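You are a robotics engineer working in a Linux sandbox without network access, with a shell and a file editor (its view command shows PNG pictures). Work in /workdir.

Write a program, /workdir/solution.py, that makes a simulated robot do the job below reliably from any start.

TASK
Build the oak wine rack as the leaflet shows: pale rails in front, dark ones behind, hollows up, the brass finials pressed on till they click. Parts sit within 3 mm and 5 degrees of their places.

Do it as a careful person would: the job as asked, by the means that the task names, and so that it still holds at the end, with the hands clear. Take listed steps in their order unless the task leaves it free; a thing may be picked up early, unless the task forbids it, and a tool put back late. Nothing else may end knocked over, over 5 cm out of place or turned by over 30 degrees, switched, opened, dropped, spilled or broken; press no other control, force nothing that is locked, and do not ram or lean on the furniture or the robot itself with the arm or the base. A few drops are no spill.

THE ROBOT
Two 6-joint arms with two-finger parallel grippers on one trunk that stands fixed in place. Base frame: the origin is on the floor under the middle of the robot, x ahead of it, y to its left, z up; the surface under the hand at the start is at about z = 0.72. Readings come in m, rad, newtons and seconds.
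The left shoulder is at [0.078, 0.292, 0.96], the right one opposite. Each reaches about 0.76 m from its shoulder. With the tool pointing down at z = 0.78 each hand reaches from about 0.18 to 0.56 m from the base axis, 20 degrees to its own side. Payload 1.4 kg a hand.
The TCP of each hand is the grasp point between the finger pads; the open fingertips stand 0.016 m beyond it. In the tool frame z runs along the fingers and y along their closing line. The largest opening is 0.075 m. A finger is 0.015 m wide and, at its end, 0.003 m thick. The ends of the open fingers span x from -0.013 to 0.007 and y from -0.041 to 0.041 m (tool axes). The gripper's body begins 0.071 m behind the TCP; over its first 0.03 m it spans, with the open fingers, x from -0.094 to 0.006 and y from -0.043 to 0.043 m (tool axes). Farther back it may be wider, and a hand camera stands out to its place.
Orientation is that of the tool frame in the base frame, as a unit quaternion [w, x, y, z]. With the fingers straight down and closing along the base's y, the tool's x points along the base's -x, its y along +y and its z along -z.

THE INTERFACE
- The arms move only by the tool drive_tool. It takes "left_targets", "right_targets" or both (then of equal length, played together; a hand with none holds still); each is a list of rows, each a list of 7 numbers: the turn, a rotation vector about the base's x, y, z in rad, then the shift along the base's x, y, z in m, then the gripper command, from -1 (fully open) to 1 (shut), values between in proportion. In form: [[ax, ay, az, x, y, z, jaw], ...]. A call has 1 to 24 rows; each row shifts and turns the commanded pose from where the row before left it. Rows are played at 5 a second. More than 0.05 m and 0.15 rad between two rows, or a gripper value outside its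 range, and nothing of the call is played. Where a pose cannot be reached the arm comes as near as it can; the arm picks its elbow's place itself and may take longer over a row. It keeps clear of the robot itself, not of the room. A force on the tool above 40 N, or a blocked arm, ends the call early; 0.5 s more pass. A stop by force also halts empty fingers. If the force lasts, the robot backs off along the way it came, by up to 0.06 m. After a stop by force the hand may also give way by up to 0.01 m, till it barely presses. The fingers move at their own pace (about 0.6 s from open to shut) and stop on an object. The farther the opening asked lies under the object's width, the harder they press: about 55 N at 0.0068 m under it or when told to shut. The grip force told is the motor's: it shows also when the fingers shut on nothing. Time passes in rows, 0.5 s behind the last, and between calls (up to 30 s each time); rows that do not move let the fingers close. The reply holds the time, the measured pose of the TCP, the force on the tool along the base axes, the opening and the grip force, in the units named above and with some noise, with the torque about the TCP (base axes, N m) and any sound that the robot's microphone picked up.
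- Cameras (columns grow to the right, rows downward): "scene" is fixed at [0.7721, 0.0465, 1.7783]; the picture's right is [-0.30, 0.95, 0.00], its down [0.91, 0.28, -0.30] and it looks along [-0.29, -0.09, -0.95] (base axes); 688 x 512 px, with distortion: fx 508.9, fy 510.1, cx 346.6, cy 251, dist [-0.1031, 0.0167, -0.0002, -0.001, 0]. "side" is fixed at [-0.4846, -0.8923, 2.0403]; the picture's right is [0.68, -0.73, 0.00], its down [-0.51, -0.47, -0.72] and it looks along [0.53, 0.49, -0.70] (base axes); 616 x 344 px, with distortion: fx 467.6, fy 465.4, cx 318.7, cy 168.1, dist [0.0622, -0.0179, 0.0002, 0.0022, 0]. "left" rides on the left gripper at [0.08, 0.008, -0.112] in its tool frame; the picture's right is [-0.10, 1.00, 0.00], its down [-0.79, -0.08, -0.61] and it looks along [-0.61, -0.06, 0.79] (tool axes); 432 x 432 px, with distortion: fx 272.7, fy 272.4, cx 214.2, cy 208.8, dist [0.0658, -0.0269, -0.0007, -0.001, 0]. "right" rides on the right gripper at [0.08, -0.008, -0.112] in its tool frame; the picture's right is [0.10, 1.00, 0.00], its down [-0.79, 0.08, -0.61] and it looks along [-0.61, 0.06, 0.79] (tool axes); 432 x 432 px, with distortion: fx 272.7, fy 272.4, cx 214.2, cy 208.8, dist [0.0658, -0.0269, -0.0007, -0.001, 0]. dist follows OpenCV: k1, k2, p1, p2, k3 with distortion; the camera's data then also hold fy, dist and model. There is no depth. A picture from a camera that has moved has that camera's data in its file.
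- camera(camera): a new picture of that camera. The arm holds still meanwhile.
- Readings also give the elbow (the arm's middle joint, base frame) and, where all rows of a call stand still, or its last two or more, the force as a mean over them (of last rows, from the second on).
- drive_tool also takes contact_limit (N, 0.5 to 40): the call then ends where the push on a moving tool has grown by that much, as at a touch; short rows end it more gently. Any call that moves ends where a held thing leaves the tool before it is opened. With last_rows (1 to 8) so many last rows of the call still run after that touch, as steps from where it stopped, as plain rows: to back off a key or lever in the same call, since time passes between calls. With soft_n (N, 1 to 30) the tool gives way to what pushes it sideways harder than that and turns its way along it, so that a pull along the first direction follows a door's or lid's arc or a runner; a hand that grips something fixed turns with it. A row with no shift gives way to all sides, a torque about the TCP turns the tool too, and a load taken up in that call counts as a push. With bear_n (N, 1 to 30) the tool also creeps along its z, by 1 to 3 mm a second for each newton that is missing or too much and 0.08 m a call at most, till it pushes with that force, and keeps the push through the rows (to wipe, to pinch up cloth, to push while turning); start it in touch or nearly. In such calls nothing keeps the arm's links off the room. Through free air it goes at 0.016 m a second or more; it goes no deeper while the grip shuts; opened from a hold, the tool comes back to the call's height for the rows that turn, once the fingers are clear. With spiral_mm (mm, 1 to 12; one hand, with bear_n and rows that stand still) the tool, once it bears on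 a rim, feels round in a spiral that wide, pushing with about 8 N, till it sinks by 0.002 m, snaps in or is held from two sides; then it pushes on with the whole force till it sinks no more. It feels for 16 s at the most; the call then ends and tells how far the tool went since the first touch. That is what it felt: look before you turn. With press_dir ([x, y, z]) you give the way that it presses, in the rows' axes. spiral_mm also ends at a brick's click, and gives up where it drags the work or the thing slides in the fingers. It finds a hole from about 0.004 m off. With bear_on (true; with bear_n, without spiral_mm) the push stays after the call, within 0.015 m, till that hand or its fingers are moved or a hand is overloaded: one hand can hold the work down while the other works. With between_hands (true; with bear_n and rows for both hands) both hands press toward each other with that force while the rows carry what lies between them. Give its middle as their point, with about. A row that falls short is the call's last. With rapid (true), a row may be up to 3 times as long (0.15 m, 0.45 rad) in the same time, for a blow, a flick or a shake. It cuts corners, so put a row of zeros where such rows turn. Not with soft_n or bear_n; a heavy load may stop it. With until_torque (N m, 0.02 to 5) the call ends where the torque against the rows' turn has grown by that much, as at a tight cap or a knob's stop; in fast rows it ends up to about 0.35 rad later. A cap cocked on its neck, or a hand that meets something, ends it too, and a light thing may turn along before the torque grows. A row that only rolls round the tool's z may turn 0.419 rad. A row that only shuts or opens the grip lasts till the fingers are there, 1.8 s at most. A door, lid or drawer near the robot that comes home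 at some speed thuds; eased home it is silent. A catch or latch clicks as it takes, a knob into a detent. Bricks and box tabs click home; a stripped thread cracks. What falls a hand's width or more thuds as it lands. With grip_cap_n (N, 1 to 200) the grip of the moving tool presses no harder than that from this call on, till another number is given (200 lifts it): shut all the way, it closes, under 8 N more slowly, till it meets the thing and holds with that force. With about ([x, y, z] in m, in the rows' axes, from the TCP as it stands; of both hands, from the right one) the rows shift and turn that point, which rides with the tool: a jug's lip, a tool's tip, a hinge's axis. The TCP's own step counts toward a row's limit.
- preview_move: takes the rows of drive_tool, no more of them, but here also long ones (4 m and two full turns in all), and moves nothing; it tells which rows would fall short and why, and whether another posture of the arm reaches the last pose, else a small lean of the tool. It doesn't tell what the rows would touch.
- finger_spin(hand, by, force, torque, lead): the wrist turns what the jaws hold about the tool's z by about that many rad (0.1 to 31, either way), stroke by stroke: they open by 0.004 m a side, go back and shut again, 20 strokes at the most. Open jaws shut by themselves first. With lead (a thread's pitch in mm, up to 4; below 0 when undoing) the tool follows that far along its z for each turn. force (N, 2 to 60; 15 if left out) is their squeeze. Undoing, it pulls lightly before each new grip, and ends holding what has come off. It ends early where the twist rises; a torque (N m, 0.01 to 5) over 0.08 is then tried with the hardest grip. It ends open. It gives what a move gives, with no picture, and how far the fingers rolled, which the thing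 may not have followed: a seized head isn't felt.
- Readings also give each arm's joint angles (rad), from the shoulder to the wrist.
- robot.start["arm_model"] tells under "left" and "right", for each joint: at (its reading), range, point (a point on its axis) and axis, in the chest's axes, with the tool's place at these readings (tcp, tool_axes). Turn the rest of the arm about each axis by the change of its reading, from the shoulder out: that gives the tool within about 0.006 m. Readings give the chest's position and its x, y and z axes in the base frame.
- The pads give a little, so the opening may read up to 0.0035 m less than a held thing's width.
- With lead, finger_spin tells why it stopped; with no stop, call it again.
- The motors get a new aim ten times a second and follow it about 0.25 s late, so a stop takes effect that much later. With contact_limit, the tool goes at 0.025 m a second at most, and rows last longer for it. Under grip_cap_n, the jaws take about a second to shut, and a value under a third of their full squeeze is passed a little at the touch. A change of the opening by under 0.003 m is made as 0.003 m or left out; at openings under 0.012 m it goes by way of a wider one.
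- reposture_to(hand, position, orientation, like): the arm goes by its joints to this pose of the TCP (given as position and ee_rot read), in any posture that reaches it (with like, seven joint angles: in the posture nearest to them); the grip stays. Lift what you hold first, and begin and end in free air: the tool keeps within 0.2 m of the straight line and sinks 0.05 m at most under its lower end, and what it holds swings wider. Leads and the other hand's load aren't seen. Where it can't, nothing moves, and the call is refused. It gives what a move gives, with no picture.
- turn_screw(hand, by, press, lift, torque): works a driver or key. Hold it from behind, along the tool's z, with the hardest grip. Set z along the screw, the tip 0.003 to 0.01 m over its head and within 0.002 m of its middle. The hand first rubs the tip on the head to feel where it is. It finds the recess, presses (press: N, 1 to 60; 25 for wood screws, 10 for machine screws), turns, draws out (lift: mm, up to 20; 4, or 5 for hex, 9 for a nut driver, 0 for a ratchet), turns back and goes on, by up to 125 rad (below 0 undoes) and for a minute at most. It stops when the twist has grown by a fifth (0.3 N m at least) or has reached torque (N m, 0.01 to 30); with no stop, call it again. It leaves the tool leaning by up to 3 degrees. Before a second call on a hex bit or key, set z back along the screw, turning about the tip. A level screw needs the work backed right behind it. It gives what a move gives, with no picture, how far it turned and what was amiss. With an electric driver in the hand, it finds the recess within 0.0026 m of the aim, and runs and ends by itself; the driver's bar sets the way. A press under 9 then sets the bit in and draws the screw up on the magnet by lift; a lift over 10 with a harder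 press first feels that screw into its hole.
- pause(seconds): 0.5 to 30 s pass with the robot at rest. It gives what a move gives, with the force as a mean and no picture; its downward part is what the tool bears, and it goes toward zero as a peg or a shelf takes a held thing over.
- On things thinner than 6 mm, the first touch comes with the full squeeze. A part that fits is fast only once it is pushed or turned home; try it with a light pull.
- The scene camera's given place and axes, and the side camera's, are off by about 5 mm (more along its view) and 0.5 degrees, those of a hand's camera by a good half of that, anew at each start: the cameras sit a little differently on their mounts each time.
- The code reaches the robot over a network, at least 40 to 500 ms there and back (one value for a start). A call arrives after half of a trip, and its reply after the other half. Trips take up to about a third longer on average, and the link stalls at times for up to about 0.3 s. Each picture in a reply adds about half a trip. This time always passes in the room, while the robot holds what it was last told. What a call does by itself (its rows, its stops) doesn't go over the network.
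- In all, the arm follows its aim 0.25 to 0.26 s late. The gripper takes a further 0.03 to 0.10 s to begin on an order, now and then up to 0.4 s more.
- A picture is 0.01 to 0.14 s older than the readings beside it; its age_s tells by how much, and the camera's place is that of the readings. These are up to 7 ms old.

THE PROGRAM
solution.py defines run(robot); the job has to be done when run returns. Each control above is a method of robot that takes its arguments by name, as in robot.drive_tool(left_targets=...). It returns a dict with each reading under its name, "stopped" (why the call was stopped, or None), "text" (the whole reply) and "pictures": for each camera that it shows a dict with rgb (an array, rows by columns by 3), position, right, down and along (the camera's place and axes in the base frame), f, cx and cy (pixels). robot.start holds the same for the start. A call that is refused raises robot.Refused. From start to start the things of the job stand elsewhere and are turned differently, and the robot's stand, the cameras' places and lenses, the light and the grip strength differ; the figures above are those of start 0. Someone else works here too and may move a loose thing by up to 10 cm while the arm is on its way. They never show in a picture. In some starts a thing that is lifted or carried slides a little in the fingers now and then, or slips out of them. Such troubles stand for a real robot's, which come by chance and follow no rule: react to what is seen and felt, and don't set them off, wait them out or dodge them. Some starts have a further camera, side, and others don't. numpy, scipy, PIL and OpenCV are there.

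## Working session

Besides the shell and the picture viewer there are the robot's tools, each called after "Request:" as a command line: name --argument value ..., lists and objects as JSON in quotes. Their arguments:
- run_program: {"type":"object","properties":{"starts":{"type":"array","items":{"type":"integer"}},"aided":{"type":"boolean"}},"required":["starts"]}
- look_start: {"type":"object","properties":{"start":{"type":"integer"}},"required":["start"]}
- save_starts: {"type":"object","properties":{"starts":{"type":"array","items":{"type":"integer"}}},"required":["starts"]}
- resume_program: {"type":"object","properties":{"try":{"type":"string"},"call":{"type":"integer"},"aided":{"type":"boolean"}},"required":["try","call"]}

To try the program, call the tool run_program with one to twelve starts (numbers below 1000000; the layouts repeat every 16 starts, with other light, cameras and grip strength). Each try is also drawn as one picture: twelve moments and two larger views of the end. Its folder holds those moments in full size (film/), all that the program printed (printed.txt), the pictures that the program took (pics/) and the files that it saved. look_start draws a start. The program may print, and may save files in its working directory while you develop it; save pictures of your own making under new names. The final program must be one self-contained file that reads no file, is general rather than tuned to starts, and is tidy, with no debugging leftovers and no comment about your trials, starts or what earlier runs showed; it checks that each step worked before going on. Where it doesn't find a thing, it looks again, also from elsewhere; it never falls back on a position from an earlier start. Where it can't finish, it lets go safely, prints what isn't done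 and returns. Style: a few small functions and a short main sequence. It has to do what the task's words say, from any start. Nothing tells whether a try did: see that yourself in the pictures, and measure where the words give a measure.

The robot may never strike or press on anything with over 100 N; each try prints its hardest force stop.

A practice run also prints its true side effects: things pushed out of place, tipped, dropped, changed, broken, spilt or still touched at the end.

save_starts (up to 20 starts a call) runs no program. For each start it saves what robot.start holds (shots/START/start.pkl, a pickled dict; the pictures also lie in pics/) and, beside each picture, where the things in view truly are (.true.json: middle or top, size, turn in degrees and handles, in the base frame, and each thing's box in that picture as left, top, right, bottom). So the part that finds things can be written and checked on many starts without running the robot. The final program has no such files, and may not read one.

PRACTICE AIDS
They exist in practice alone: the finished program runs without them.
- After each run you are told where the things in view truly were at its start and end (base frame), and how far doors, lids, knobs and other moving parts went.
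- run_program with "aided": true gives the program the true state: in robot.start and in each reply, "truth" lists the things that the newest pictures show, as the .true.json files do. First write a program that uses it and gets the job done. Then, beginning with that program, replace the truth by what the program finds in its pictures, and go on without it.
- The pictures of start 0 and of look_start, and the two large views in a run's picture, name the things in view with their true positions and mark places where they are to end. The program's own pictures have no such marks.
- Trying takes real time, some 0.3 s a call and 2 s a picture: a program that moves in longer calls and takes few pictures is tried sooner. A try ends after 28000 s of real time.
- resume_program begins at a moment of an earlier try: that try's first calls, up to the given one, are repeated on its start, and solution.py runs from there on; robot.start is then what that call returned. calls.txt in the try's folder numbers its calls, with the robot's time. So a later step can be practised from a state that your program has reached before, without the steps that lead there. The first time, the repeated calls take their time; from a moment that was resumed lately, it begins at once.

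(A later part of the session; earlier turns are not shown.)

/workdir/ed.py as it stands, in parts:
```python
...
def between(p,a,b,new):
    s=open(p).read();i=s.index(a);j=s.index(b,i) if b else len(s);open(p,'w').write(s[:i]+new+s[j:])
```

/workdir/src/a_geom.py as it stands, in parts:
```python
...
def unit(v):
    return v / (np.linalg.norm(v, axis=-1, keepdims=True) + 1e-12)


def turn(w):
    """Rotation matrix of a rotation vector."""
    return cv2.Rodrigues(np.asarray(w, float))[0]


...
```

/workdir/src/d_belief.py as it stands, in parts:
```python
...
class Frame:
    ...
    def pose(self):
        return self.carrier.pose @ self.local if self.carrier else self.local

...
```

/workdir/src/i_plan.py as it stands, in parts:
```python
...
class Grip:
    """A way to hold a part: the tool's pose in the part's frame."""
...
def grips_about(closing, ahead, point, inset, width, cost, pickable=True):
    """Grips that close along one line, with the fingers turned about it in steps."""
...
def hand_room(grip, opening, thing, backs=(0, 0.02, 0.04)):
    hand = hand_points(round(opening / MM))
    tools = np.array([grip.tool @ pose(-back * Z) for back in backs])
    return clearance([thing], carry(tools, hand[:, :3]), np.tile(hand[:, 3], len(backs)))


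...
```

```bash
cd /workdir && cat src/k_job.py dev.py dry.py lib.py
```

```text
# ---------------------------------------------------------------- the job

SURROUNDINGS = Shape([box((-260, 600), (-900, 900), (-60, -18), "table"), box((195, 400), (-900, 900), (-18, 600), "table")])
UNSEEN = Shape([box((-260, 200), (-450, 450), (-60, 120), "table")])


def loose(rig, kind=None):
    fitted = [seat.part for seat in rig.seats]
    return [part for part in rig.parts if part not in fitted and not part.carrier and kind in (None, part.kind)]


def take_stock(rig, name):
    """Take a picture, forget the loose parts that it contradicts, and look in it for all that are lost."""
    view = rig.view(name)
    edges = rig.study([view])
    if (support(edges) or 0) < 0.55:
        return False
    for part in loose(rig):
        if support(edges, part, 40) is not None and support(edges, part) < 0.3:
            rig.lose(part)
    for kind in COUNTS:
        find_parts(rig, view, kind)
    for part in loose(rig):
        points = apply(part.pose, spine(part.shape, 0.01))
        if part in rig.unchecked and view.shows(view.project(points)).mean() > 0.7 and np.linalg.norm(points.mean(0) - view.pose[:3, 3]) < 0.38:
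            check_part(rig, view, part)
    return True


def survey(rig, spot, arm=None):
    """Look with a hand's camera at a place on the mat, keeping above all that may stand there."""
    points = apply(rig.base.pose, np.add(spot, [(0.04, 0, 0), (-0.04, 0, 0), (0, 0.04, 0), (0, -0.04, 0)]))
    arm = arm or rig.arms[int(points[:, 1].mean() < 0)]
    park(rig, rig.other(arm))
    return bool(watch(rig, arm, points, [Thing("unseen", UNSEEN, rig.base.pose)])) and take_stock(rig, arm.side)


def get_bearings(rig):
    """Find the kit, and learn how the arms' readings differ from the truth."""
    rig.fixtures.append(Thing("unseen", UNSEEN, pose([0.5, 0, TABLE + 0.018])))
    for arm in rig.arms:
        rig.find_fingers(arm, rig.robot.start["pictures"][arm.side])
        rig.anchor(arm)
    for arm in sorted(rig.arms, key=lambda arm: -arm.sign * arm.pose[1, 3]):
        park(rig, arm)
    if not any(find_base(rig, rig.view(name)) for name in ("scene", "left", "right", "scene")):
        raise Trouble("the base board is not in sight")
    rig.fixtures[-1] = Thing("surroundings", SURROUNDINGS, rig.base.pose)
    take_stock(rig, "scene")
    for arm in rig.arms:
        looks = [take_stock(rig, arm.side)] + [survey(rig, (x, y * arm.sign, 0), arm) for x, y in ((-0.05, 0.05), (-0.15, 0.27), (0, 0.27))]
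        if sum(looks) < 2:
            raise Trouble(f"the {arm.side} camera does not agree with the others")


def search(rig):
    """Look for lost parts from above, and then from near by, beginning where they were last."""
    for arm in rig.arms:
        park(rig, arm)
    take_stock(rig, "scene")
    spots = [np.array([x, y, 0]) for x in (-0.17, -0.03, 0.11) for y in (-0.4, -0.24, -0.08, 0.08, 0.24, 0.4)]
    while spots and rig.lost and not any(arm.held for arm in rig.arms):
        last = apply(inv(rig.base.pose), rig.lost[-1].pose[:3, 3])
        spots.sort(key=lambda spot: np.linalg.norm(spot - last))
        survey(rig, spots.pop(0))


def seat_holds(rig, seat, arm, grips):
    shorts = (0, 0.01, 0.02, 0.03) if seat.depth > 0.04 else (0,)
    return holds(arm, seat.kind, grips, seated_pose(rig, seat), seat.depth + 0.02, rig.obstacles(), shorts)


def choose_pick(rig, seat, offers):
    """The part and the hold on it that lead most easily to one of the holds at the seat."""
    grips, side = [grip for grip in grips_of(seat.kind) if grip.pickable], apply(inv(rig.base.pose), peg_tips(rig, seat))[:, 1].mean()
    picks = []
    for part, arm in itertools.product(loose(rig, seat.kind), rig.arms):
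        crossing = apply(inv(rig.base.pose), part.pose[:3, 3])[1] * side < -0.001
        picks += [(hold.cost + hold.grip.cost + 0.5 * crossing, part, hold)
                  for hold in holds(arm, seat.kind, grips, part.pose, 0.04, rig.obstacles(but=[part]))]
    picks.sort(key=lambda pick: pick[0])
    plans = [(cost + offer.cost, part, hold) for cost, part, hold in picks for offer in offers if (offer.arm, offer.grip) == (hold.arm, hold.grip)]
    if min((plan[0] for plan in plans), default=9) > 2:
        passable = ((cost + meeting.cost, part, hold) for cost, part, hold in picks[:60]
                    if (meeting := find_meeting(rig, hold.arm, hold.grip, seat.kind, offers, rig.obstacles(but=[part]))))
        plans += itertools.islice(passable, 4)
    if not plans:
        raise Trouble(f"no {seat.kind} can be brought to its place")
    return min(plans, key=lambda plan: plan[0])[1:]


def deliver(rig, seat, arm, offers):
    """Bring the held part to its seat, by way of the other hand where that is easier."""
    for passes in range(3):
        grip = Grip(inv(arm.held.local), arm.grip.width, 0, arm.grip.pickable)
        own = seat_holds(rig, seat, arm, [grip])
        park(rig, rig.other(arm))
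        meeting = None if own and own[0].cost < 1.5 else find_meeting(rig, arm, grip, seat.kind, offers, rig.obstacles())
        if own and not (meeting and meeting.cost < own[0].cost and not passes):
            return place(rig, seat, own[0])
        if not meeting:
            break
        hand_over(rig, arm, meeting)
        arm = rig.other(arm)
    put_down(rig, arm)


def put_down(rig, arm):
    """Lay the held part on a free place on the mat."""
    part, things = arm.held, rig.obstacles()
    grip, places = Grip(inv(part.local), arm.grip.width, 0, arm.grip.pickable), []
    for x, y, yaw, tilt in itertools.product(np.arange(-0.18, 0.11, 0.04), np.arange(0.18, 0.35, 0.02) * arm.sign, (0, 90), RESTS[part.kind]):
        T = rig.base.pose @ pose([x, y, 0], turn(Z * yaw * DEG)) @ at_rest(part.shape, tilt)
        ends = apply(inv(rig.base.pose) @ T, part.shape.bounds)[:, 0]
        if -0.21 < ends.min() and ends.max() < 0.12 and clearance(things, apply(raised(T, 0.02), part.shape.skin)) > 0.015:
            places += [(hold.cost + tilt / 45, T, hold) for hold in holds(arm, part.kind, [grip], T, 0.04, things, (0, 0.01, 0.02, 0.03))]
    if not places:
        raise Trouble(f"there is no room to put the {part.kind} down")
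    _, T, hold = min(places, key=lambda place: place[0])
    rig.travel(arm, arm.joints_for(raised(T, 0.04) @ hold.tool))
    rig.look([arm.side], [part])
    rig.slide(arm, raised(T, hold.short - 0.001) @ hold.twin @ inv(part.local), 0.04, free=False)
    let_go(rig, arm, T @ hold.twin, hold.short)
    part.loosen(RESTING)


def fetch(rig, seat, offers):
    """Pick up a part for the seat, once it has been seen from near by."""
    take_stock(rig, "scene")
    part, hold = choose_pick(rig, seat, offers)
    if part in rig.unchecked:
        survey(rig, apply(inv(rig.base.pose), part.pose[:3, 3]), hold.arm)
        part, hold = choose_pick(rig, seat, offers)
    park(rig, rig.other(hold.arm))
    pick(rig, part, hold)


def work_on(rig, seat):
    """Take a seat as far towards done as all goes well."""
    if not seat.part:
        offers = sorted((hold for arm in rig.arms for hold in seat_holds(rig, seat, arm, grips_of(seat.kind))),
                        key=lambda hold: hold.cost + hold.grip.cost)
        if not any(arm.held for arm in rig.arms):
            fetch(rig, seat, offers)
        deliver(rig, seat, next(arm for arm in rig.arms if arm.held), offers)
    if seat.part:
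        drive_home(rig, seat)


def recover(rig, seat, trouble):
    """Get the hands clear and find out how things lie now."""
    for arm in rig.arms:
        if arm.held and arm.opening < arm.grip.width - 0.008:
            rig.lose(arm.held)
            arm.held = None
    if isinstance(trouble, Missing) and trouble.part in rig.parts and not trouble.part.carrier:
        rig.lose(trouble.part)
        seat.part = None
    for arm in rig.arms:
        if arm.room(arm.q, arm.opening, rig.obstacles(arm), arm.held) < 0.01:
            if not arm.held and arm.opening > 0.008:
                rig.drive(arm, [arm.aim], max(arm.opening, 0.044))
            with contextlib.suppress(Trouble):
                rig.slide(arm, raised(arm.pose, seat.depth + 0.01) if arm.held else backed(arm.pose, 0.04), free=False)
    search(rig)


def fill(rig, seat):
    """Work on a seat, getting over troubles on the way; returns whether it is done."""
    for _ in range(8):
        try:
            work_on(rig, seat)
        except Trouble as trouble:
            print(f"{seat.kind}, tier {seat.tier + 1}: {trouble}")
            with contextlib.suppress(Trouble):
                recover(rig, seat, trouble)
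        if seat.done:
            break
    return seat.done


def leave(rig):
    """Lay down what is still held, and take the hands away."""
    for arm in sorted(rig.arms, key=lambda arm: bool(arm.held)):
        with contextlib.suppress(Trouble):
            if arm.held:
                put_down(rig, arm)
        with contextlib.suppress(Trouble):
            park(rig, arm)


def run(robot):
    rig = Rig(robot)
    try:
        get_bearings(rig)
        for seat in rig.seats:
            if not fill(rig, seat) and seat.kind != "finial":
                break
    except Trouble as trouble:
        print(trouble)
    leave(rig)
    undone = [f"{seat.kind} (tier {seat.tier + 1})" for seat in rig.seats if not seat.done]
    print("Not done: " + ", ".join(undone) if undone else "The rack is built.")
import sys;sys.path.insert(0,'/workdir')
import lib
from lib import *
import os,re
LOG=None
def log(*a,**k):
    global LOG
    if LOG is None: LOG=open('log.txt','w')
    print(*a,file=LOG,flush=True,**k)
NPIC=[0]
def dump(E,tag=''):
    NPIC[0]+=1;os.makedirs('o',exist_ok=True)
    cv2.imwrite('o/%03d_%s.jpg'%(NPIC[0],tag),tile([draw(e,1.5 if e.view.rgb.shape[1]<500 else 1.27) for e in E],len(E)),[cv2.IMWRITE_JPEG_QUALITY,88])
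def tool_at(p,pitch=0,yaw=0): return pose(p,turn(Z*yaw*DEG)@turn(-Y*pitch*DEG)@DOWN)

class Spy:
    def __init__(s,r): s.n=0;s.r=r;s.start=r.start;s.Refused=r.Refused;s.truth=r.start.get('truth')
    def __getattr__(s,n):
        def f(**k):
            o=getattr(s.r,n)(**k);s.n+=1
            if o.get('truth'): s.truth=o['truth']
            if o.get('stopped'): log('   STOP',n,o['stopped'],'call',s.n)
            if o.get('heard'): log('   HEARD',n,o['heard'],'call',s.n,'F',o.get('left_contact_force'),o.get('right_contact_force'))
            for l in o.get('text','').split('\n'):
                if n!='camera' and not re.match(r'(clock|left|right|chest|truth|stop|heard)',l) and l.strip(): log('   TEXT',l[:300])
            return o
        return f
START=[int((re.findall(r'start(\d+)',os.getcwd()) or [0])[0])]
def true_off(rig,part):
    t=getattr(rig.robot,'truth',None)
    if not t or part.kind=='finial': return ''
    c=apply(inv(rig.base.pose)@part.pose,part.shape.bounds.mean(0))+origin(START[0]);x=min(t,key=lambda x:np.linalg.norm(x['centre']-c));d=(c-x['centre'])*1e3
    return 'est-true %s tilt %s'%(d,x.get('tilt')) if np.linalg.norm(d)<30 else ''
_study=Rig.study
def study(self,views,watched=()):
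    names=[next((a.side for a in self.arms if a.camera is v.camera),'scene') for v in views]
    before=[w.pose for w in watched];ab=[a.pose for a in self.arms];t0=time.time()
    if SNAP[0]: snap(self,'s/%03d.pkl'%(NPIC[0]+1),views=views,watched=watched,truth=getattr(self.robot,'truth',None))
    E=_study(self,views,watched);dump(E,'_'.join(names))
    log(' look#%d'%NPIC[0],names,[None if support([e]) is None else float(round(support([e]),2)) for e in E],*['%s d%s'%(a.side[0],gap(a.pose,b)*1e3) for a,b in zip(self.arms,ab) if a.side in names],
        *['| %s %s d%s %s'%(w.kind,None if support(E,w) is None else round(support(E,w),2),gap(w.pose,b)*1e3,true_off(self,w)) for w,b in zip(watched,before)])
    return E
SNAP=[True]
Rig.study=study
_step=Rig.step
STEPS=[]
def step(self,arm,change,**k):
    q,l=arm.q.copy(),arm.aim-arm.q;_step(self,arm,change,**k);log('   step want',change*1e3,'got',(arm.q-q)*1e3,'lead',(arm.aim-arm.q)*1e3,'F',self.reply[arm.side+'_contact_force'])
Rig.step=step
_settle=Rig.settle
def settle(self,arm,errors,tol):
    e=errors()[0];r=_settle(self,arm,errors,tol);log('  settle',e*1e3,'->',errors()[0]*1e3);return r
Rig.settle=settle
_slide=Rig.slide
def slide(self,arm,goal,*a,**k):
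    d=gap(goal,arm.pose);_slide(self,arm,goal,*a,**k);log('  slide',d[:3]*1e3,'left',gap(goal,arm.pose)*1e3,'F',self.reply[arm.side+'_contact_force'],'w %.1f'%(arm.opening*1e3))
Rig.slide=slide
_travel=Rig.travel
def travel(self,arm,goal,*a,**k):
    t0=time.process_time();_travel(self,arm,goal,*a,**k);log('  travel',arm.side,'left',(goal-arm.q)*1e3,'cpu %.1f'%(time.process_time()-t0),'clock',self.reply['clock'])
Rig.travel=travel
def desc(h):
    T=h.grip.tool;return '%s p%s z%s y%s c%.2f s%d'%(h.arm.side[0],(T[:3,3]*1e3).round().astype(int),T[:3,2].round(1),T[:3,1].round(1),h.cost,h.short*1e3)

def snap(rig,path,**extra):
    os.makedirs(os.path.dirname(path) or '.',exist_ok=True)
    names={id(v):k for k,v in {**SHAPES,'BASE':BASE,'STAND':STAND,'robot':rig.robot,'reply':rig.reply}.items()}
    for v in extra.get('views',()): names[id(v.features)]='features'
    class P(pickle.Pickler):
        def persistent_id(s,o): return names.get(id(o))
    with open(path,'wb') as f: P(f).dump(dict(rig=rig,call=getattr(rig.robot,'n',0),**extra))
def unsnap(path,robot=None):
    class U(pickle.Unpickler):
        def persistent_load(s,k): return {**SHAPES,'BASE':BASE,'STAND':STAND,'robot':robot,'reply':robot and robot.start,'features':None}[k]
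    d=U(open(path,'rb')).load()
    for v in d.get('views',()): v.features=v.rgb.astype(np.float32)@TO_FEATURES.T
    return d

_drive=Rig.drive
DRIVES=[]
def drive(self,arm,aims,*a,**k):
    q,aim=arm.q.copy(),arm.aim.copy()
    try: _drive(self,arm,aims,*a,**k)
    finally:
        with open('drives.pkl','ab') as f: pickle.dump(dict(side=arm.side,q0=q,aim0=aim,aims=np.array(aims),q=arm.q.copy(),aim=arm.aim.copy(),who=sys._getframe(2).f_code.co_name+'/'+sys._getframe(3).f_code.co_name+'/'+sys._getframe(4).f_code.co_name,held=arm.held and arm.held.kind,F=self.reply[arm.side+'_contact_force'],T=self.reply[arm.side+'_ft_torque'],n=self.robot.n),f)
Rig.drive=drive

def wrap(name,before=None,after=None):
    f=getattr(lib,name)
    def g(*a,**k):
        if before: before(*a,**k)
        r=f(*a,**k)
        if after: after(r,*a,**k)
        return r
    setattr(lib,name,g);globals()[name]=g
def rel(rig,T): return '%s tilt%.0f yaw%.0f'%((apply(inv(rig.base.pose),T[:3,3])*1e3).round().astype(int),np.arccos(np.clip(T[2,2],-1,1))/DEG,np.arctan2(T[1,0],T[0,0])/DEG)
_fp=lib.find_parts
def fp(rig,views,kind):
    n=len(rig.parts);_fp(rig,views,kind)
    if len(rig.parts)>n: log('  found',kind,*[rel(rig,p.pose) for p in rig.parts[n:]],sep=' | ')
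    elif any(p.kind==kind for p in rig.lost): log('  none',kind,*['%.2f,%.2f %s'%(a,s,rel(rig,T)) for a,s,T in rig.found[:2]],sep=' | ')
lib.find_parts=fp
_lose=Rig.lose
def lose(self,part): log('  LOSE',part.kind,rel(self,part.pose));_lose(self,part)
Rig.lose=lose
def at_seat(rig,seat):
    i=rig.seats.index(seat);log('== seat',i,seat.kind,seat.pegs,'call',rig.robot.n,'clock',rig.reply['clock'],time.strftime('%H:%M:%S'));snap(rig,'call%d.pkl'%rig.robot.n)
wrap('work_on',at_seat)
wrap('pick',lambda rig,part,hold:log('- pick',rel(rig,part.pose),desc(hold)))
wrap('place',lambda rig,seat,hold:(log('- place',desc(hold),'call',rig.robot.n),snap(rig,'call%d.pkl'%rig.robot.n)))
wrap('hand_over',lambda rig,giver,m:(log('- hand_over',desc(m.take),rel(rig,giver.links(m.q)[6,0]@giver.held.local),'call',rig.robot.n),snap(rig,'call%d.pkl'%rig.robot.n)))
wrap('put_down',lambda rig,arm:log('- put_down'))
wrap('recover',lambda rig,seat,t:(log('- RECOVER',t,'call',rig.robot.n),snap(rig,'call%d.pkl'%rig.robot.n)))
wrap('survey',lambda rig,spot,arm=None:log('- survey',arm and arm.side,np.round(spot,2)))
wrap('check_part',None,lambda r,rig,view,part:log('  check',part.kind,rel(rig,part.pose),part not in rig.unchecked,*['%.2f/%.0f'%(a,np.arccos(np.clip(T[2,2],-1,1))/DEG) for a,s,T in rig.found[:3]]))
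wrap('press',lambda rig,part,*a:log('- press',part.kind,a,'call',rig.robot.n),lambda r,rig,*a:log('  pressed',rig.snaps))
wrap('drive_home',lambda rig,seat:log('  heights',(seat.depth-sunk(rig,seat.part,seat))*1e3,'astray %.1f'%(astray(rig,seat.part,seat)*1e3)))
wrap('leave',lambda rig:(log('- leave call',rig.robot.n,'clock',rig.reply['clock'],time.strftime('%H:%M:%S')),snap(rig,'call%d.pkl'%rig.robot.n)))
def guarded(robot):
    try: lib.run(Spy(robot))
    except (Exception,SystemExit):
        import traceback;log(traceback.format_exc());print('CRASH')
LIMIT=[4]
def _count(rig,seat,t):
    LIMIT[0]-=1
    if LIMIT[0]<0: raise SystemExit
wrap('recover',None,lambda r,*a:_count(*a))
# dry run of the planner with a perfect fake robot
import os;os.environ['OMP_NUM_THREADS']='1'
import lib
from lib import *
class Fake: pass
def desc(h):
    T=h.grip.tool;return '%s p%s z%s y%s c%.2f s%d'%(h.arm.side[0],(T[:3,3]*1e3).round().astype(int),T[:3,2].round(1),T[:3,1].round(1),h.cost,h.short*1e3)
def fdrive(self,arm,aims,opening=None,rest=2):
    if opening is not None: arm.opening=max(opening,arm.grip.width if arm.held else 0)
Rig.drive=fdrive
def ffollow(self,arm,path,speed,opening=None):
    arm.q=arm.aim=np.array(path[-1]);fdrive(self,arm,None,opening);INFO.append(len(path)) if speed>0.1 and len(path)>1 else 0
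Rig.follow=ffollow
Rig.look=lambda *a,**k:None
lib.seen=lambda *a:True
lib.take_stock=lambda *a:True
_pp=lib.pressing_pose
def fpp(rig,point):
    arm,tool=_pp(rig,point);q=arm.joints_for(tool);g=jacobian(arm.links(q)[:,0],point)[2]/STIFFNESS;INFO.append('press %s Fmax %.0f'%(arm.side[0],0.24/np.abs(g).max())+(' WEAK' if 0.24/np.abs(g).max()<30 else ''));return arm,tool
lib.pressing_pose=fpp
def fgrasp(rig,part,hold):
    part.reset(inv(hold.grip.tool),spread(0,0),hold.arm);hold.arm.held,hold.arm.grip=part,hold.grip;hold.arm.opening=hold.grip.width
    INFO.append('G '+desc(hold))
lib.grasp=fgrasp
lib.engage=lambda rig,arm,seat,twin,cams:(rig.slide(arm,raised(seated_pose(rig,seat),seat.depth+0.006)@twin@inv(arm.held.local)),INFO.append('cams%d'%len(cams)))
Rig.settle_at=lambda *a:0
_place=lib.place
def fplace(rig,seat,hold): INFO.append('P c%.2f s%d'%(hold.cost,hold.short*1e3));return _place(rig,seat,hold)
lib.place=fplace
def make(s,lying=None):
    r=Fake();r.start=pickle.load(open(f'shots/{s}/start.pkl','rb'));rig=Rig(r);O=origin(s)
    rig.base.reset(pose(O),spread(0,0))
    for k,T in nominal(O):
        p=next(p for p in rig.lost if p.kind==k);rig.lost.remove(p);rig.parts.append(p)
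        if k=='finial' and lying is not None and lying: T=pose(T[:3,3]-Z*0.004,turn(Z*lying.pop())@turn(X*np.pi/2))
        p.reset(T,spread(0,0))
    rig.fixtures.append(Thing('s',SURROUNDINGS,pose(O)));return rig,O
if __name__=='__main__':
  for s in map(int,sys.argv[2:]):
    rig,O=make(s,list(np.random.default_rng(s).uniform(0,6.28,4)) if 'l' in sys.argv[1] else None);print('==',s,O);INFO=[]
    for a in rig.arms: park(rig,a)
    for i,seat in enumerate(rig.seats):
        INFO=[];t0=time.time()
        try:
            if 'f' in sys.argv[1] and seat.kind!='finial' or 'd' in sys.argv[1] and seat.kind!='dark rail': raise KeyError
            work_on(rig,seat)
        except Trouble as t: INFO.append('TROUBLE '+str(t))
        except KeyError: INFO=None
        if not seat.part:
            held=[a.held for a in rig.arms if a.held];p=held[0] if held else loose(rig,seat.kind)[0];p.reset(seated_pose(rig,seat),spread(0,0));seat.part=p
            for a in rig.arms: a.held=None;a.q=a.aim=PARKED*[a.sign,1,1,1,a.sign,a.sign]
        if INFO is not None and ('v' in sys.argv[1] or 'TROUBLE' in str(INFO) or 'WEAK' in str(INFO) or 'cams1' in INFO or str(INFO).count('G ')>1): print(i,seat.kind,seat.pegs,*INFO,'%.0fs'%(time.time()-t0),flush=True)
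import glob,pickle,time,sys
for _f in sorted(glob.glob('/workdir/src/*.py')): exec(compile(open(_f).read(),_f,'exec'))
np.set_printoptions(precision=2,suppress=True,linewidth=200)
def draw(E,sc=2):
    v=E.view;im=v.rgb[...,::-1].copy();m=(v.free==0);b=m^(cv2.erode(m.astype(np.uint8),np.ones((3,3)))>0);im[b]=(0,255,0)
    im=cv2.resize(im,None,fx=sc,fy=sc,interpolation=cv2.INTER_CUBIC);px=v.project(E.points());r=E.misfit()
    for p,w,e in zip(px,E.weight,r): cv2.circle(im,tuple((((p+0.5)*sc-0.5)*16).astype(int).tolist()),12,(255,0,255) if w==0 else (255,255,0) if abs(e)<1.2 else (0,0,255),-1,cv2.LINE_AA,4)
    return im
def tile(ims,cols):
    h=max(i.shape[0] for i in ims);w=max(i.shape[1] for i in ims);o=np.zeros(((len(ims)+cols-1)//cols*h,cols*w,3),np.uint8)
    for k,i in enumerate(ims): o[k//cols*h:k//cols*h+i.shape[0],k%cols*w:k%cols*w+i.shape[1]]=i
    return o
def nominal(O):
    L=[]
    for s,k in[(1,'pale rail'),(-1,'dark rail')]:
        L+=[(k,pose(O+np.array([-20,s*y,12])*MM)) for y in(180,236,292)]
        L+=[('post',pose(O+np.array([x,s*352,34])*MM)) for x in(80,18,-44,-106)]
        L+=[('tie',pose(O+np.array([-163,s*110,13])*MM,turn(Z*np.pi/2)))]
        L+=[('finial',pose(O+np.array([-183,s*y,15])*MM)) for y in(245,300)]
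    return L
def origin(s):
    import json
    t=json.load(open(f'/workdir/shots/{s%16}/pics/000_scene.true.json'))['things']
    p=[x['centre'] for x in t if x['name']=='pale neck rail']
    return np.array([p[0][0]+0.02,min(q[1] for q in p)-0.18,0.738])
```

```bash
cd /workdir && python - <<'E'
from ed import *
between('src/i_plan.py','def grips_about(','def hand_room(','''def grips_about(closing, ahead, point, width, inset=0, back=0, cost=0, pickable=True):
    """Grips that close along one line, turned about it in steps; the TCP is inset towards a face, or back from the point."""
    grips = []
    for angle, flip in itertools.product(np.arange(0, 360, 15) * DEG, (1, -1)):
        z = turn(closing * angle) @ ahead
        place = np.array(point) - inset * unit(ahead * (z @ ahead)) - back * z
        grips.append(Grip(pose(place * MM, np.array([np.cross(flip * closing, z), flip * closing, z]).T), width * MM, cost, pickable))
    return grips


def all_grips(kind):
    if kind == "post":
        return [grip for z, back in ((8, 0), (22, 0), (15, 10)) for grip in grips_about(Y, -Z, (0, 0, z), 24, back=back, cost=back / 20)]
    if kind == "finial":
        return [grip for back, cost in ((9.5, 0), (12, 0.3)) for grip in grips_about(Y, -Z, (0, 0, -1), 21, back=back, cost=cost)]
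    if kind == "tie":
        return [grip for x in (0, 25, 60) for grip in grips_about(Y, -Z, (x, 0, 0), 24, 8, cost=x / 100)]
    slant = unit(Y + Z)
    return [grip for x in (0, 90) for grip in grips_about(Y, -Z, (x, 0, 0), 24, 9, cost=x / 200)
            + grips_about(Z, Y, (x, 0, 0), 24, 6, cost=x / 200 + 0.1)
            + grips_about(slant, np.cross(slant, X), (x, 0, 0), 34, 5, cost=x / 200 + 0.1, pickable=False)]


''')
E
cat ed.py; sed -n 15,50p src/i_plan.py
(OMP_NUM_THREADS=1 timeout 550 python dry.py lfv 2 3 4 5 > v/dry0.txt 2>&1 &  OMP_NUM_THREADS=1 timeout 550 python dry.py lfv 9 13 14 15 > v/dry1.txt 2>&1; wait); cat v/dry0.txt v/dry1.txt
```

```text
def sub(p,*pairs):
    s=open(p).read()
    for a,b in pairs:
        assert s.count(a)==1,(p,a,s.count(a))
        s=s.replace(a,b)
    open(p,'w').write(s)
def between(p,a,b,new):
    s=open(p).read();i=s.index(a);j=s.index(b,i) if b else len(s);open(p,'w').write(s[:i]+new+s[j:])


def grips_about(closing, ahead, point, width, inset=0, back=0, cost=0, pickable=True):
    """Grips that close along one line, turned about it in steps; the TCP is inset towards a face, or back from the point."""
    grips = []
    for angle, flip in itertools.product(np.arange(0, 360, 15) * DEG, (1, -1)):
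        z = turn(closing * angle) @ ahead
        place = np.array(point) - inset * unit(ahead * (z @ ahead)) - back * z
        grips.append(Grip(pose(place * MM, np.array([np.cross(flip * closing, z), flip * closing, z]).T), width * MM, cost, pickable))
    return grips


def all_grips(kind):
    if kind == "post":
        return [grip for z, back in ((8, 0), (22, 0), (15, 10)) for grip in grips_about(Y, -Z, (0, 0, z), 24, back=back, cost=back / 20)]
    if kind == "finial":
        return [grip for back, cost in ((9.5, 0), (12, 0.3)) for grip in grips_about(Y, -Z, (0, 0, -1), 21, back=back, cost=cost)]
    if kind == "tie":
        return [grip for x in (0, 25, 60) for grip in grips_about(Y, -Z, (x, 0, 0), 24, 8, cost=x / 100)]
    slant = unit(Y + Z)
    return [grip for x in (0, 90) for grip in grips_about(Y, -Z, (x, 0, 0), 24, 9, cost=x / 200)
            + grips_about(Z, Y, (x, 0, 0), 24, 6, cost=x / 200 + 0.1)
            + grips_about(slant, np.cross(slant, X), (x, 0, 0), 34, 5, cost=x / 200 + 0.1, pickable=False)]


def hand_room(grip, opening, thing, backs=(0, 0.02, 0.04)):
    hand = hand_points(round(opening / MM))
    tools = np.array([grip.tool @ pose(-back * Z) for back in backs])
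    return clearance([thing], carry(tools, hand[:, :3]), np.tile(hand[:, 3], len(backs)))


@functools.lru_cache(None)
def grips_of(kind):
    """The grips in which the hand itself stays clear of the part."""
    part = Thing(kind, SHAPES[kind])
    return [grip for grip in all_grips(kind) if hand_room(grip, grip.opening, part) > 0.0055]
== 2 [0.57 0.01 0.74]
16 finial [0] G l p[10  0 -1] z[-1.  0. -0.] y[-0. -1. -0.] c0.43 s0 P c0.16 s0 3 cams2 press l Fmax 15 WEAK 2 5s
17 finial [1] G r p[10  0 -1] z[-1.  0. -0.] y[-0. -1. -0.] c0.39 s0 P c0.15 s0 2 cams2 press r Fmax 15 WEAK 2 4s
18 finial [2] 2 G r p[10  0 -1] z[-1.  0. -0.] y[-0. -1. -0.] c0.40 s0 P c0.08 s0 5 cams2 press l Fmax 36 2 5s
19 finial [3] TROUBLE no finial can be brought to its place 4s
== 3 [ 0.52 -0.14  0.74]
16 finial [0] 2 G r p[10  0 -1] z[-1.  0. -0.] y[-0. -1. -0.] c0.46 s0 P c0.16 s0 3 cams2 press r Fmax 16 WEAK 2 5s
17 finial [1] 3 G r p[10  0 -1] z[-1.  0. -0.] y[-0. -1. -0.] c0.40 s0 P c0.17 s0 3 cams2 press r Fmax 23 WEAK 3 3s
18 finial [2] 2 G r p[10  0 -1] z[-1.  0. -0.] y[-0. -1. -0.] c0.42 s0 P c0.07 s0 3 cams2 press r Fmax 36 2 3s
19 finial [3] 2 G r p[10  0  5] z[-0.9  0.  -0.5] y[0. 1. 0.] c0.47 s0 P c0.87 s0 3 2 cams2 press r Fmax 53 2 3 6s
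== 4 [ 0.47 -0.09  0.74]
16 finial [0] G l p[10  0 -1] z[-1.  0. -0.] y[-0. -1. -0.] c0.41 s0 P c0.14 s0 4 cams2 press l Fmax 19 WEAK 2 7s
17 finial [1] G r p[10  0 -1] z[-1.  0. -0.] y[-0. -1. -0.] c0.46 s0 P c0.17 s0 3 cams2 press r Fmax 28 WEAK 3 5s
18 finial [2] G l p[10  0 -1] z[-1.  0. -0.] y[-0. -1. -0.] c0.45 s0 P c0.08 s0 3 2 cams2 press l Fmax 47 2 3 4s
19 finial [3] 2 G r p[-10   0   5] z[ 0.9  0.  -0.5] y[0. 1. 0.] c0.59 s0 P c0.03 s0 4 cams2 press r Fmax 59 8s
== 5 [ 0.47 -0.14  0.74]
16 finial [0] G l p[10  0 -1] z[-1.  0. -0.] y[-0. -1. -0.] c0.43 s0 P c0.15 s0 3 cams2 press r Fmax 21 WEAK 2 6s
17 finial [1] 3 G r p[-8  0  7] z[ 0.7  0.  -0.7] y[-0. -1. -0.] c0.59 s0 P c0.95 s0 3 cams1 press r Fmax 32 3 4s
18 finial [2] G l p[-10   0   5] z[ 0.9  0.  -0.5] y[0. 1. 0.] c0.58 s0 P c0.08 s0 2 cams2 press r Fmax 47 2 4s
19 finial [3] TROUBLE no finial can be brought to its place 3s
== 9 [ 0.47 -0.04  0.74]
16 finial [0] G r p[-10   0  -1] z[1. 0. 0.] y[0. 1. 0.] c0.40 s0 P c0.15 s0 3 cams2 press l Fmax 23 WEAK 2 8s
17 finial [1] G r p[-9  0  1] z[ 1.   0.  -0.3] y[0. 1. 0.] c0.90 s0 P c0.14 s0 2 cams2 press r Fmax 28 WEAK 2 6s
18 finial [2] G l p[10  0  5] z[-0.9  0.  -0.5] y[0. 1. 0.] c0.53 s0 P c0.40 s0 2 2 cams2 press l Fmax 50 2 3 4s
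19 finial [3] TROUBLE no finial can be brought to its place 3s
== 13 [0.52 0.06 0.74]
16 finial [0] G l p[10  0 -1] z[-1.  0. -0.] y[-0. -1. -0.] c0.39 s0 P c0.16 s0 2 cams2 press l Fmax 21 WEAK 2 5s
17 finial [1] TROUBLE no finial can be brought to its place 10s
18 finial [2] TROUBLE no finial can be brought to its place 7s
19 finial [3] G r p[10  0  5] z[-0.9  0.  -0.5] y[0. 1. 0.] c0.45 s0 P c0.32 s0 4 cams2 press r Fmax 44 2 2s
== 14 [0.42 0.01 0.74]
16 finial [0] TROUBLE no finial can be brought to its place 9s
17 finial [1] TROUBLE no finial can be brought to its place 7s
18 finial [2] TROUBLE no finial can be brought to its place 4s
19 finial [3] TROUBLE no finial can be brought to its place 3s
== 15 [ 0.47 -0.04  0.74]
16 finial [0] G l p[10  0 -1] z[-1.  0. -0.] y[-0. -1. -0.] c0.42 s0 P c0.15 s0 2 cams2 press l Fmax 23 WEAK 3 7s
17 finial [1] 3 G l p[10  0 -1] z[-1.  0. -0.] y[-0. -1. -0.] c0.43 s0 P c0.14 s0 3 cams2 press r Fmax 28 WEAK 3 8s
18 finial [2] TROUBLE no finial can be brought to its place 5s
19 finial [3] TROUBLE no finial can be brought to its place 2s
```

```bash
cd /workdir && cat exp_press.py; ls runs/015_start14; cut -c1-260 runs/015_start14/log.txt | tail -60; cat runs/015_start14/printed.txt | tail -20; tail -30 runs/015_start14/calls.txt | cut -c1-250
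```

```text
import sys;sys.path.insert(0,'/workdir')
from dev import *
import dev
def run(robot):
    spy=Spy(robot);d=unsnap('/workdir/runs/014_start14/call590.pkl',spy);rig=d['rig'];spy.n=590;dev.START[0]=14
    try:
        for i in (18,16):
            seat=rig.seats[i];fill(rig,seat);part=seat.part
            top=apply(part.pose,Z*0.0133);arm,tool=pressing_hold(rig,top)
            log('- press',arm.side,tool[:3,2],arm.joints_for(tool),'call',spy.n);snap(rig,'call%d.pkl'%spy.n)
            park(rig,rig.other(arm));rig.travel(arm,arm.joints_for(raised(tool,0.025)),0.0)
            cams=[arm.side]+watch(rig,rig.other(arm),top+np.outer([0,-0.02],Z),arm.body(arm.joints_for(tool)),[arm.camera.pose])
            part.loosen(spread([0,0,3*MM],0));rig.look(cams,[part]);log('   height',gap(part.pose,seated_pose(rig,seat))[:3]*1e3)
            tool=pose(apply(part.pose,Z*0.0133)-top)@tool
            rig.slide(arm,raised(tool,0.003));rig.settle_at(arm,raised(tool,0.003));rig.slide(arm,raised(tool,-0.002),0.02,free=False)
            log('- touching call',spy.n);snap(rig,'call%d.pkl'%spy.n)
            for F in (4,8,12,16,20,24,28,32,36):
                arm.push=-Z*F
                try: rig.drive(arm,[arm.aim],rest=3)
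                except Trouble as t: log('trouble',t);break
                r=rig.reply;log('  push',F,'tip',(apply(arm.pose,fingertip(tool))-apply(seated_pose(rig,seat),Z*0.0133))*1e3,'F',r[arm.side+'_contact_force'],'cmd-q',(arm.command-arm.q)*1e3,'tcp err %.3f'%np.linalg.norm(gap(link_poses(arm.command)[6,0],link_poses(arm.q)[6,0])[:3]),[k for k in r if not re.match('left|right|chest|truth|pict|text|clock|stopped',k)])
                if 'click' in r['text']: break
            arm.push=0*Z;rig.drive(arm,[arm.aim])
            rig.slide(arm,raised(arm.pose,0.025));part.loosen(spread([0,0,3*MM],0));rig.look(cams,[part]);log('   height',gap(part.pose,seated_pose(rig,seat))[:3]*1e3)
    except (Exception,SystemExit):
        import traceback;log(traceback.format_exc())
    log('END call',rig.robot.n);snap(rig,'call%d.pkl'%rig.robot.n)
call590.pkl
call600.pkl
call620.pkl
call628.pkl
call641.pkl
call653.pkl
call667.pkl
call674.pkl
call688.pkl
calls.txt
drives.pkl
film
film.png
log.txt
o
pics
printed.txt
s
solution.py
  push 24 tip [-3.5   1.88 -2.78] F [-0.3, -0.4, 20.9] cmd-q [ 1.71 88.06 83.17 96.17 -0.03  3.84] tcp err 0.064 []
  push 28 tip [-4.2   2.07 -6.72] F [-0.2, -0.7, 23.9] cmd-q [ -0.47  93.58  94.77 112.7    0.96   3.67] tcp err 0.071 []
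  push 32 tip [-4.8   2.5  -7.49] F [0.5, -0.6, 26.3] cmd-q [  0.83 107.77 108.33 128.84   0.79   1.59] tcp err 0.081 []
  push 36 tip [-5.78  2.37 -7.93] F [0.7, -1.0, 31.4] cmd-q [  1.93 123.33 121.73 145.25   2.33   3.47] tcp err 0.090 []
  slide [ 0.  0. 25.] left [-0.42  0.69  0.48 -0.22 -0.32  0.07] F [-1.1, -0.1, -1.3] w 0.0
 look#9 ['left', 'right'] [0.8, 0.89] l d[ 0.11  0.49  0.02  1.82 -0.19  0.15] r d[ 0.05  0.06 -0.14 -0.06  0.32 -0.23] | finial 0.81 d[-0.26 -0.06 -1.18 -0.36  0.28  0.  ] 
   height [-0.06  0.35  0.09]
== seat 16 finial [0] call 641 clock 1299.9 08:01:22
  travel right left [ 1.63 11.52 -5.27  0.31 -1.66 -3.12] cpu 0.0 clock 1313.2
- pick [-183  245   15] tilt0 yaw7 l p[0 0 9] z[ 0.5  0.  -0.9] y[0. 1. 0.] c0.42 s0
  travel left left [ 3.39 -0.7  -7.33 -3.25  2.19  7.96] cpu 0.3 clock 1318.8
 look#10 ['left'] [0.83] l d[ 0.73  0.01  0.15  0.13 -0.69  0.37] | finial 0.86 d[ 0.07 -0.15  0.   -0.08 -0.   -4.65] 
  slide [  5.24 -12.03 -22.12] left [  2.62  -0.95   0.45   2.62 -10.11  -1.55] F [-0.8, 1.2, 1.0] w 40.9
 look#11 ['left'] [0.83] l d[-0.13 -0.02  0.04 -0.66  0.71  0.52] | finial 0.93 d[ 0.07 -0.14 -0.   -0.15  0.18 -0.45] 
  slide [  4.21  -9.98 -14.9 ] left [ 2.45  0.95 -0.67  0.77 -7.01  3.51] F [-0.7, 0.5, 0.6] w 40.9
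   step want [  0.     0.     0.   -10.1    6.32  -2.73] got [ 2.2  11.98  0.03 -6.52  0.04  0.17] lead [ -2.65   9.82   9.8  -29.26  10.61  -8.14] F [-0.2, -0.1, -0.4]
   step want [  5.88   0.     0.   -12.2    0.     0.  ] got [  4.02  -0.55   0.89 -20.37   4.79  -7.99] lead [  5.9   10.36   8.91 -21.09   5.81  -0.15] F [-0.9, 0.3, 0.2]
  settle [ 2.45  0.95 -0.67  0.05 -0.42  0.21] -> [-0.88  0.32  1.14 -0.19  0.18 -0.22]
  slide [ 0.  0. 40.] left [ 0.4   0.01 -2.31 -0.27  3.2   0.36] F [0.6, 0.3, -1.7] w 20.5
 look#12 ['left'] [0.8] l d[ 0.17  0.72 -0.28  2.6   0.23  2.32] | finial 0.81 d[ 0.22  0.2   0.39 -3.03  0.26  2.29] 
- place l p[-1  0  7] z[ 0.5  0.  -0.9] y[0. 1. 0.] c0.06 s0 call 653
  travel left left [-1.4  -2.68  2.12 -9.25  7.24  1.03] cpu 0.1 clock 1339.9
  travel right left [ 1.01 -9.08  4.85 -0.   -2.73 -1.7 ] cpu 0.0 clock 1346.0
 look#13 ['left', 'right'] [0.87, 0.86] l d[-0.18 -0.56  0.57 -1.02 -0.77 -1.08] r d[ 0.57 -0.32  0.21 -0.76 -1.43 -0.98] | finial 0.69 d[ 0.08 -0.67  0.31  0.27 -4.   -1.09] 
  slide [  1.21  -1.24 -12.38] left [-0.21  0.1  -0.18 -3.84 -8.42  0.55] F [2.5, -1.4, 0.4] w 20.5
 look#14 ['left', 'right'] [0.84, 0.85] l d[-0.2   0.17 -0.87  1.51  2.52 -0.1 ] r d[ 0.07 -0.    0.04 -0.07  0.15 -0.03] | finial 0.76 d[-0.04  0.15 -1.05  1.08  2.54 -0.1 ] 
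   step want [ 0.   27.16  0.    0.    0.    0.  ] got [ -0.68  19.41  22.67 -27.79   1.23  -0.61] lead [-3.47 22.24  8.69 -3.42  6.48  1.4 ] F [-1.3, 0.2, 1.1]
  slide [-3.26  1.25 -1.55] left [-1.02  0.5  -1.49 -1.17  5.76  0.97] F [2.5, -1.5, 1.8] w 20.5
  slide [-21.52   5.73  39.1 ] left [ 0.05 -0.87 -2.16  0.34 -0.71  3.71] F [0.4, 0.2, -2.1] w 40.6
 look#15 ['left', 'right'] [0.82, 0.85] l d[ 0.04 -0.13  0.25 -1.11 -0.61  0.99] r d[-0.04  0.19 -0.15 -0.21  0.28  0.49] | finial 0.71 d[ 0.53 -0.14  0.94  0.05 -0.15  0.  ] 
- press left [ 0.5   0.   -0.87] [-0.45  0.51 -0.51  1.05  0.25 -0.36] call 667
  travel right left [ 0.35  9.7  -7.42 -0.14 -0.08  0.89] cpu 0.0 clock 1365.2
  travel left left [  0.55  -9.49  21.48 -16.24  -2.34  -2.42] cpu 0.0 clock 1367.3
  travel right left [-2.24 -5.06 -0.8  -3.32  3.62 -2.24] cpu 0.0 clock 1372.7
 look#16 ['left', 'right'] [0.91, 0.96] l d[ 0.09 -0.08  0.21  0.11 -0.94 -0.75] r d[ 0.07  0.5   0.26  0.44 -2.74  1.6 ] | finial 0.76 d[-0.02  0.04  0.61 -0.25  0.04  0.  ] 
   height [ 0.52 -0.09  1.55]
  slide [ -0.19   0.25 -23.23] left [ 0.09 -0.01 -1.27 -1.57  1.59 -0.5 ] F [1.5, -0.9, 1.0] w 0.0
  settle [ 0.09 -0.01 -1.27 -0.09  0.1  -0.03] -> [ 0.09 -0.01 -1.27 -0.09  0.1  -0.03]
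  slide [ 0.09 -0.01 -6.27] left [ 0.34 -0.13 -3.26  1.73  7.58 -1.2 ] F [2.5, -0.4, 1.8] w 0.0
- touching call 674
  push 4 tip [ 0.07 -0.    2.43] F [0.8, -0.9, 4.8] cmd-q [  1.71   9.27  31.24  17.27 -15.69  -3.78] tcp err 0.018 []
  push 8 tip [-0.63 -0.1   1.22] F [0.7, 0.2, 7.9] cmd-q [ -0.69  32.08  43.75  49.48 -16.15  -3.52] tcp err 0.037 []
  push 12 tip [-1.9  -0.28 -0.7 ] F [-0.2, 0.5, 9.8] cmd-q [  1.88  55.33  54.1   80.6  -20.96  -3.24] tcp err 0.054 []
   TEXT heard: snap
  push 16 tip [-4.38  0.56 -2.8 ] F [-0.2, 1.1, 11.5] cmd-q [  1.28  77.3   65.41 103.51 -25.77  -3.08] tcp err 0.069 ['heard']
  push 20 tip [-5.67  0.65 -4.11] F [1.1, -0.2, 17.4] cmd-q [  1.87 101.8   75.46 138.15 -30.99  -2.27] tcp err 0.086 []
  push 24 tip [-7.29  0.71 -6.64] F [0.9, -0.1, 20.9] cmd-q [  2.3  122.81  83.67 167.99 -35.69  -2.88] tcp err 0.099 []
  push 28 tip [ -7.29   0.59 -10.06] F [-0.5, -0.4, 22.0] cmd-q [  1.22 137.39  98.88 199.52 -41.41  -2.26] tcp err 0.113 []
  push 32 tip [ -7.97   0.56 -12.2 ] F [-0.3, -0.1, 25.9] cmd-q [ -0.2  156.   114.28 230.   -46.12  -1.92] tcp err 0.128 []
   STOP drive_tool stopped in row 4 (left hand): the arm was blocked (hand on something outside); the commanded pose is now the measured one
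   TEXT stops so far: 1
   TEXT stopped in row 4 (left hand): the arm was blocked (hand on something outside); the commanded pose is now the measured one
   TEXT stops so far: 1
trouble stopped in row 4 (left hand): the arm was blocked (hand on something outside); the commanded pose is now the measured one
   TEXT stops so far: 1
   TEXT stops so far: 1
  slide [ 0.  0. 25.] left [0.1  0.24 1.09 1.39 2.9  0.03] F [-3.2, 1.8, -2.4] w 0.0
 look#17 ['left', 'right'] [0.91, 0.96] l d[ 0.51 -0.07 -0.    0.29 -1.59 -0.19] r d[-0.06  0.05 -0.12  0.41  1.4  -0.3 ] | finial 0.87 d[-0.16  0.12 -1.48  0.06  0.02  0.01] 
   height [0.37 0.02 0.07]
END call 688
659 1349.6 s drive_tool
660 1349.9 s camera
661 1350.4 s camera
662 1352.7 s drive_tool
663 1354.6 s drive_tool
664 1356.0 s drive_tool
665 1358.3 s drive_tool
666 1358.6 s camera
667 1359.0 s camera
668 1365.2 s drive_tool
669 1367.3 s drive_tool
670 1372.7 s drive_tool
671 1373.0 s camera
672 1373.5 s camera
673 1376.0 s drive_tool
674 1377.8 s drive_tool
675 1379.5 s drive_tool
676 1381.1 s drive_tool
677 1382.7 s drive_tool
678 1384.4 s drive_tool
679 1386.0 s drive_tool
680 1387.6 s drive_tool
681 1389.3 s drive_tool
682 1390.9 s drive_tool
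683 1393.0 s drive_tool
684 1394.0 s reposture_to
685 1395.4 s drive_tool
686 1397.2 s drive_tool
687 1397.6 s camera
688 1398.0 s camera
```

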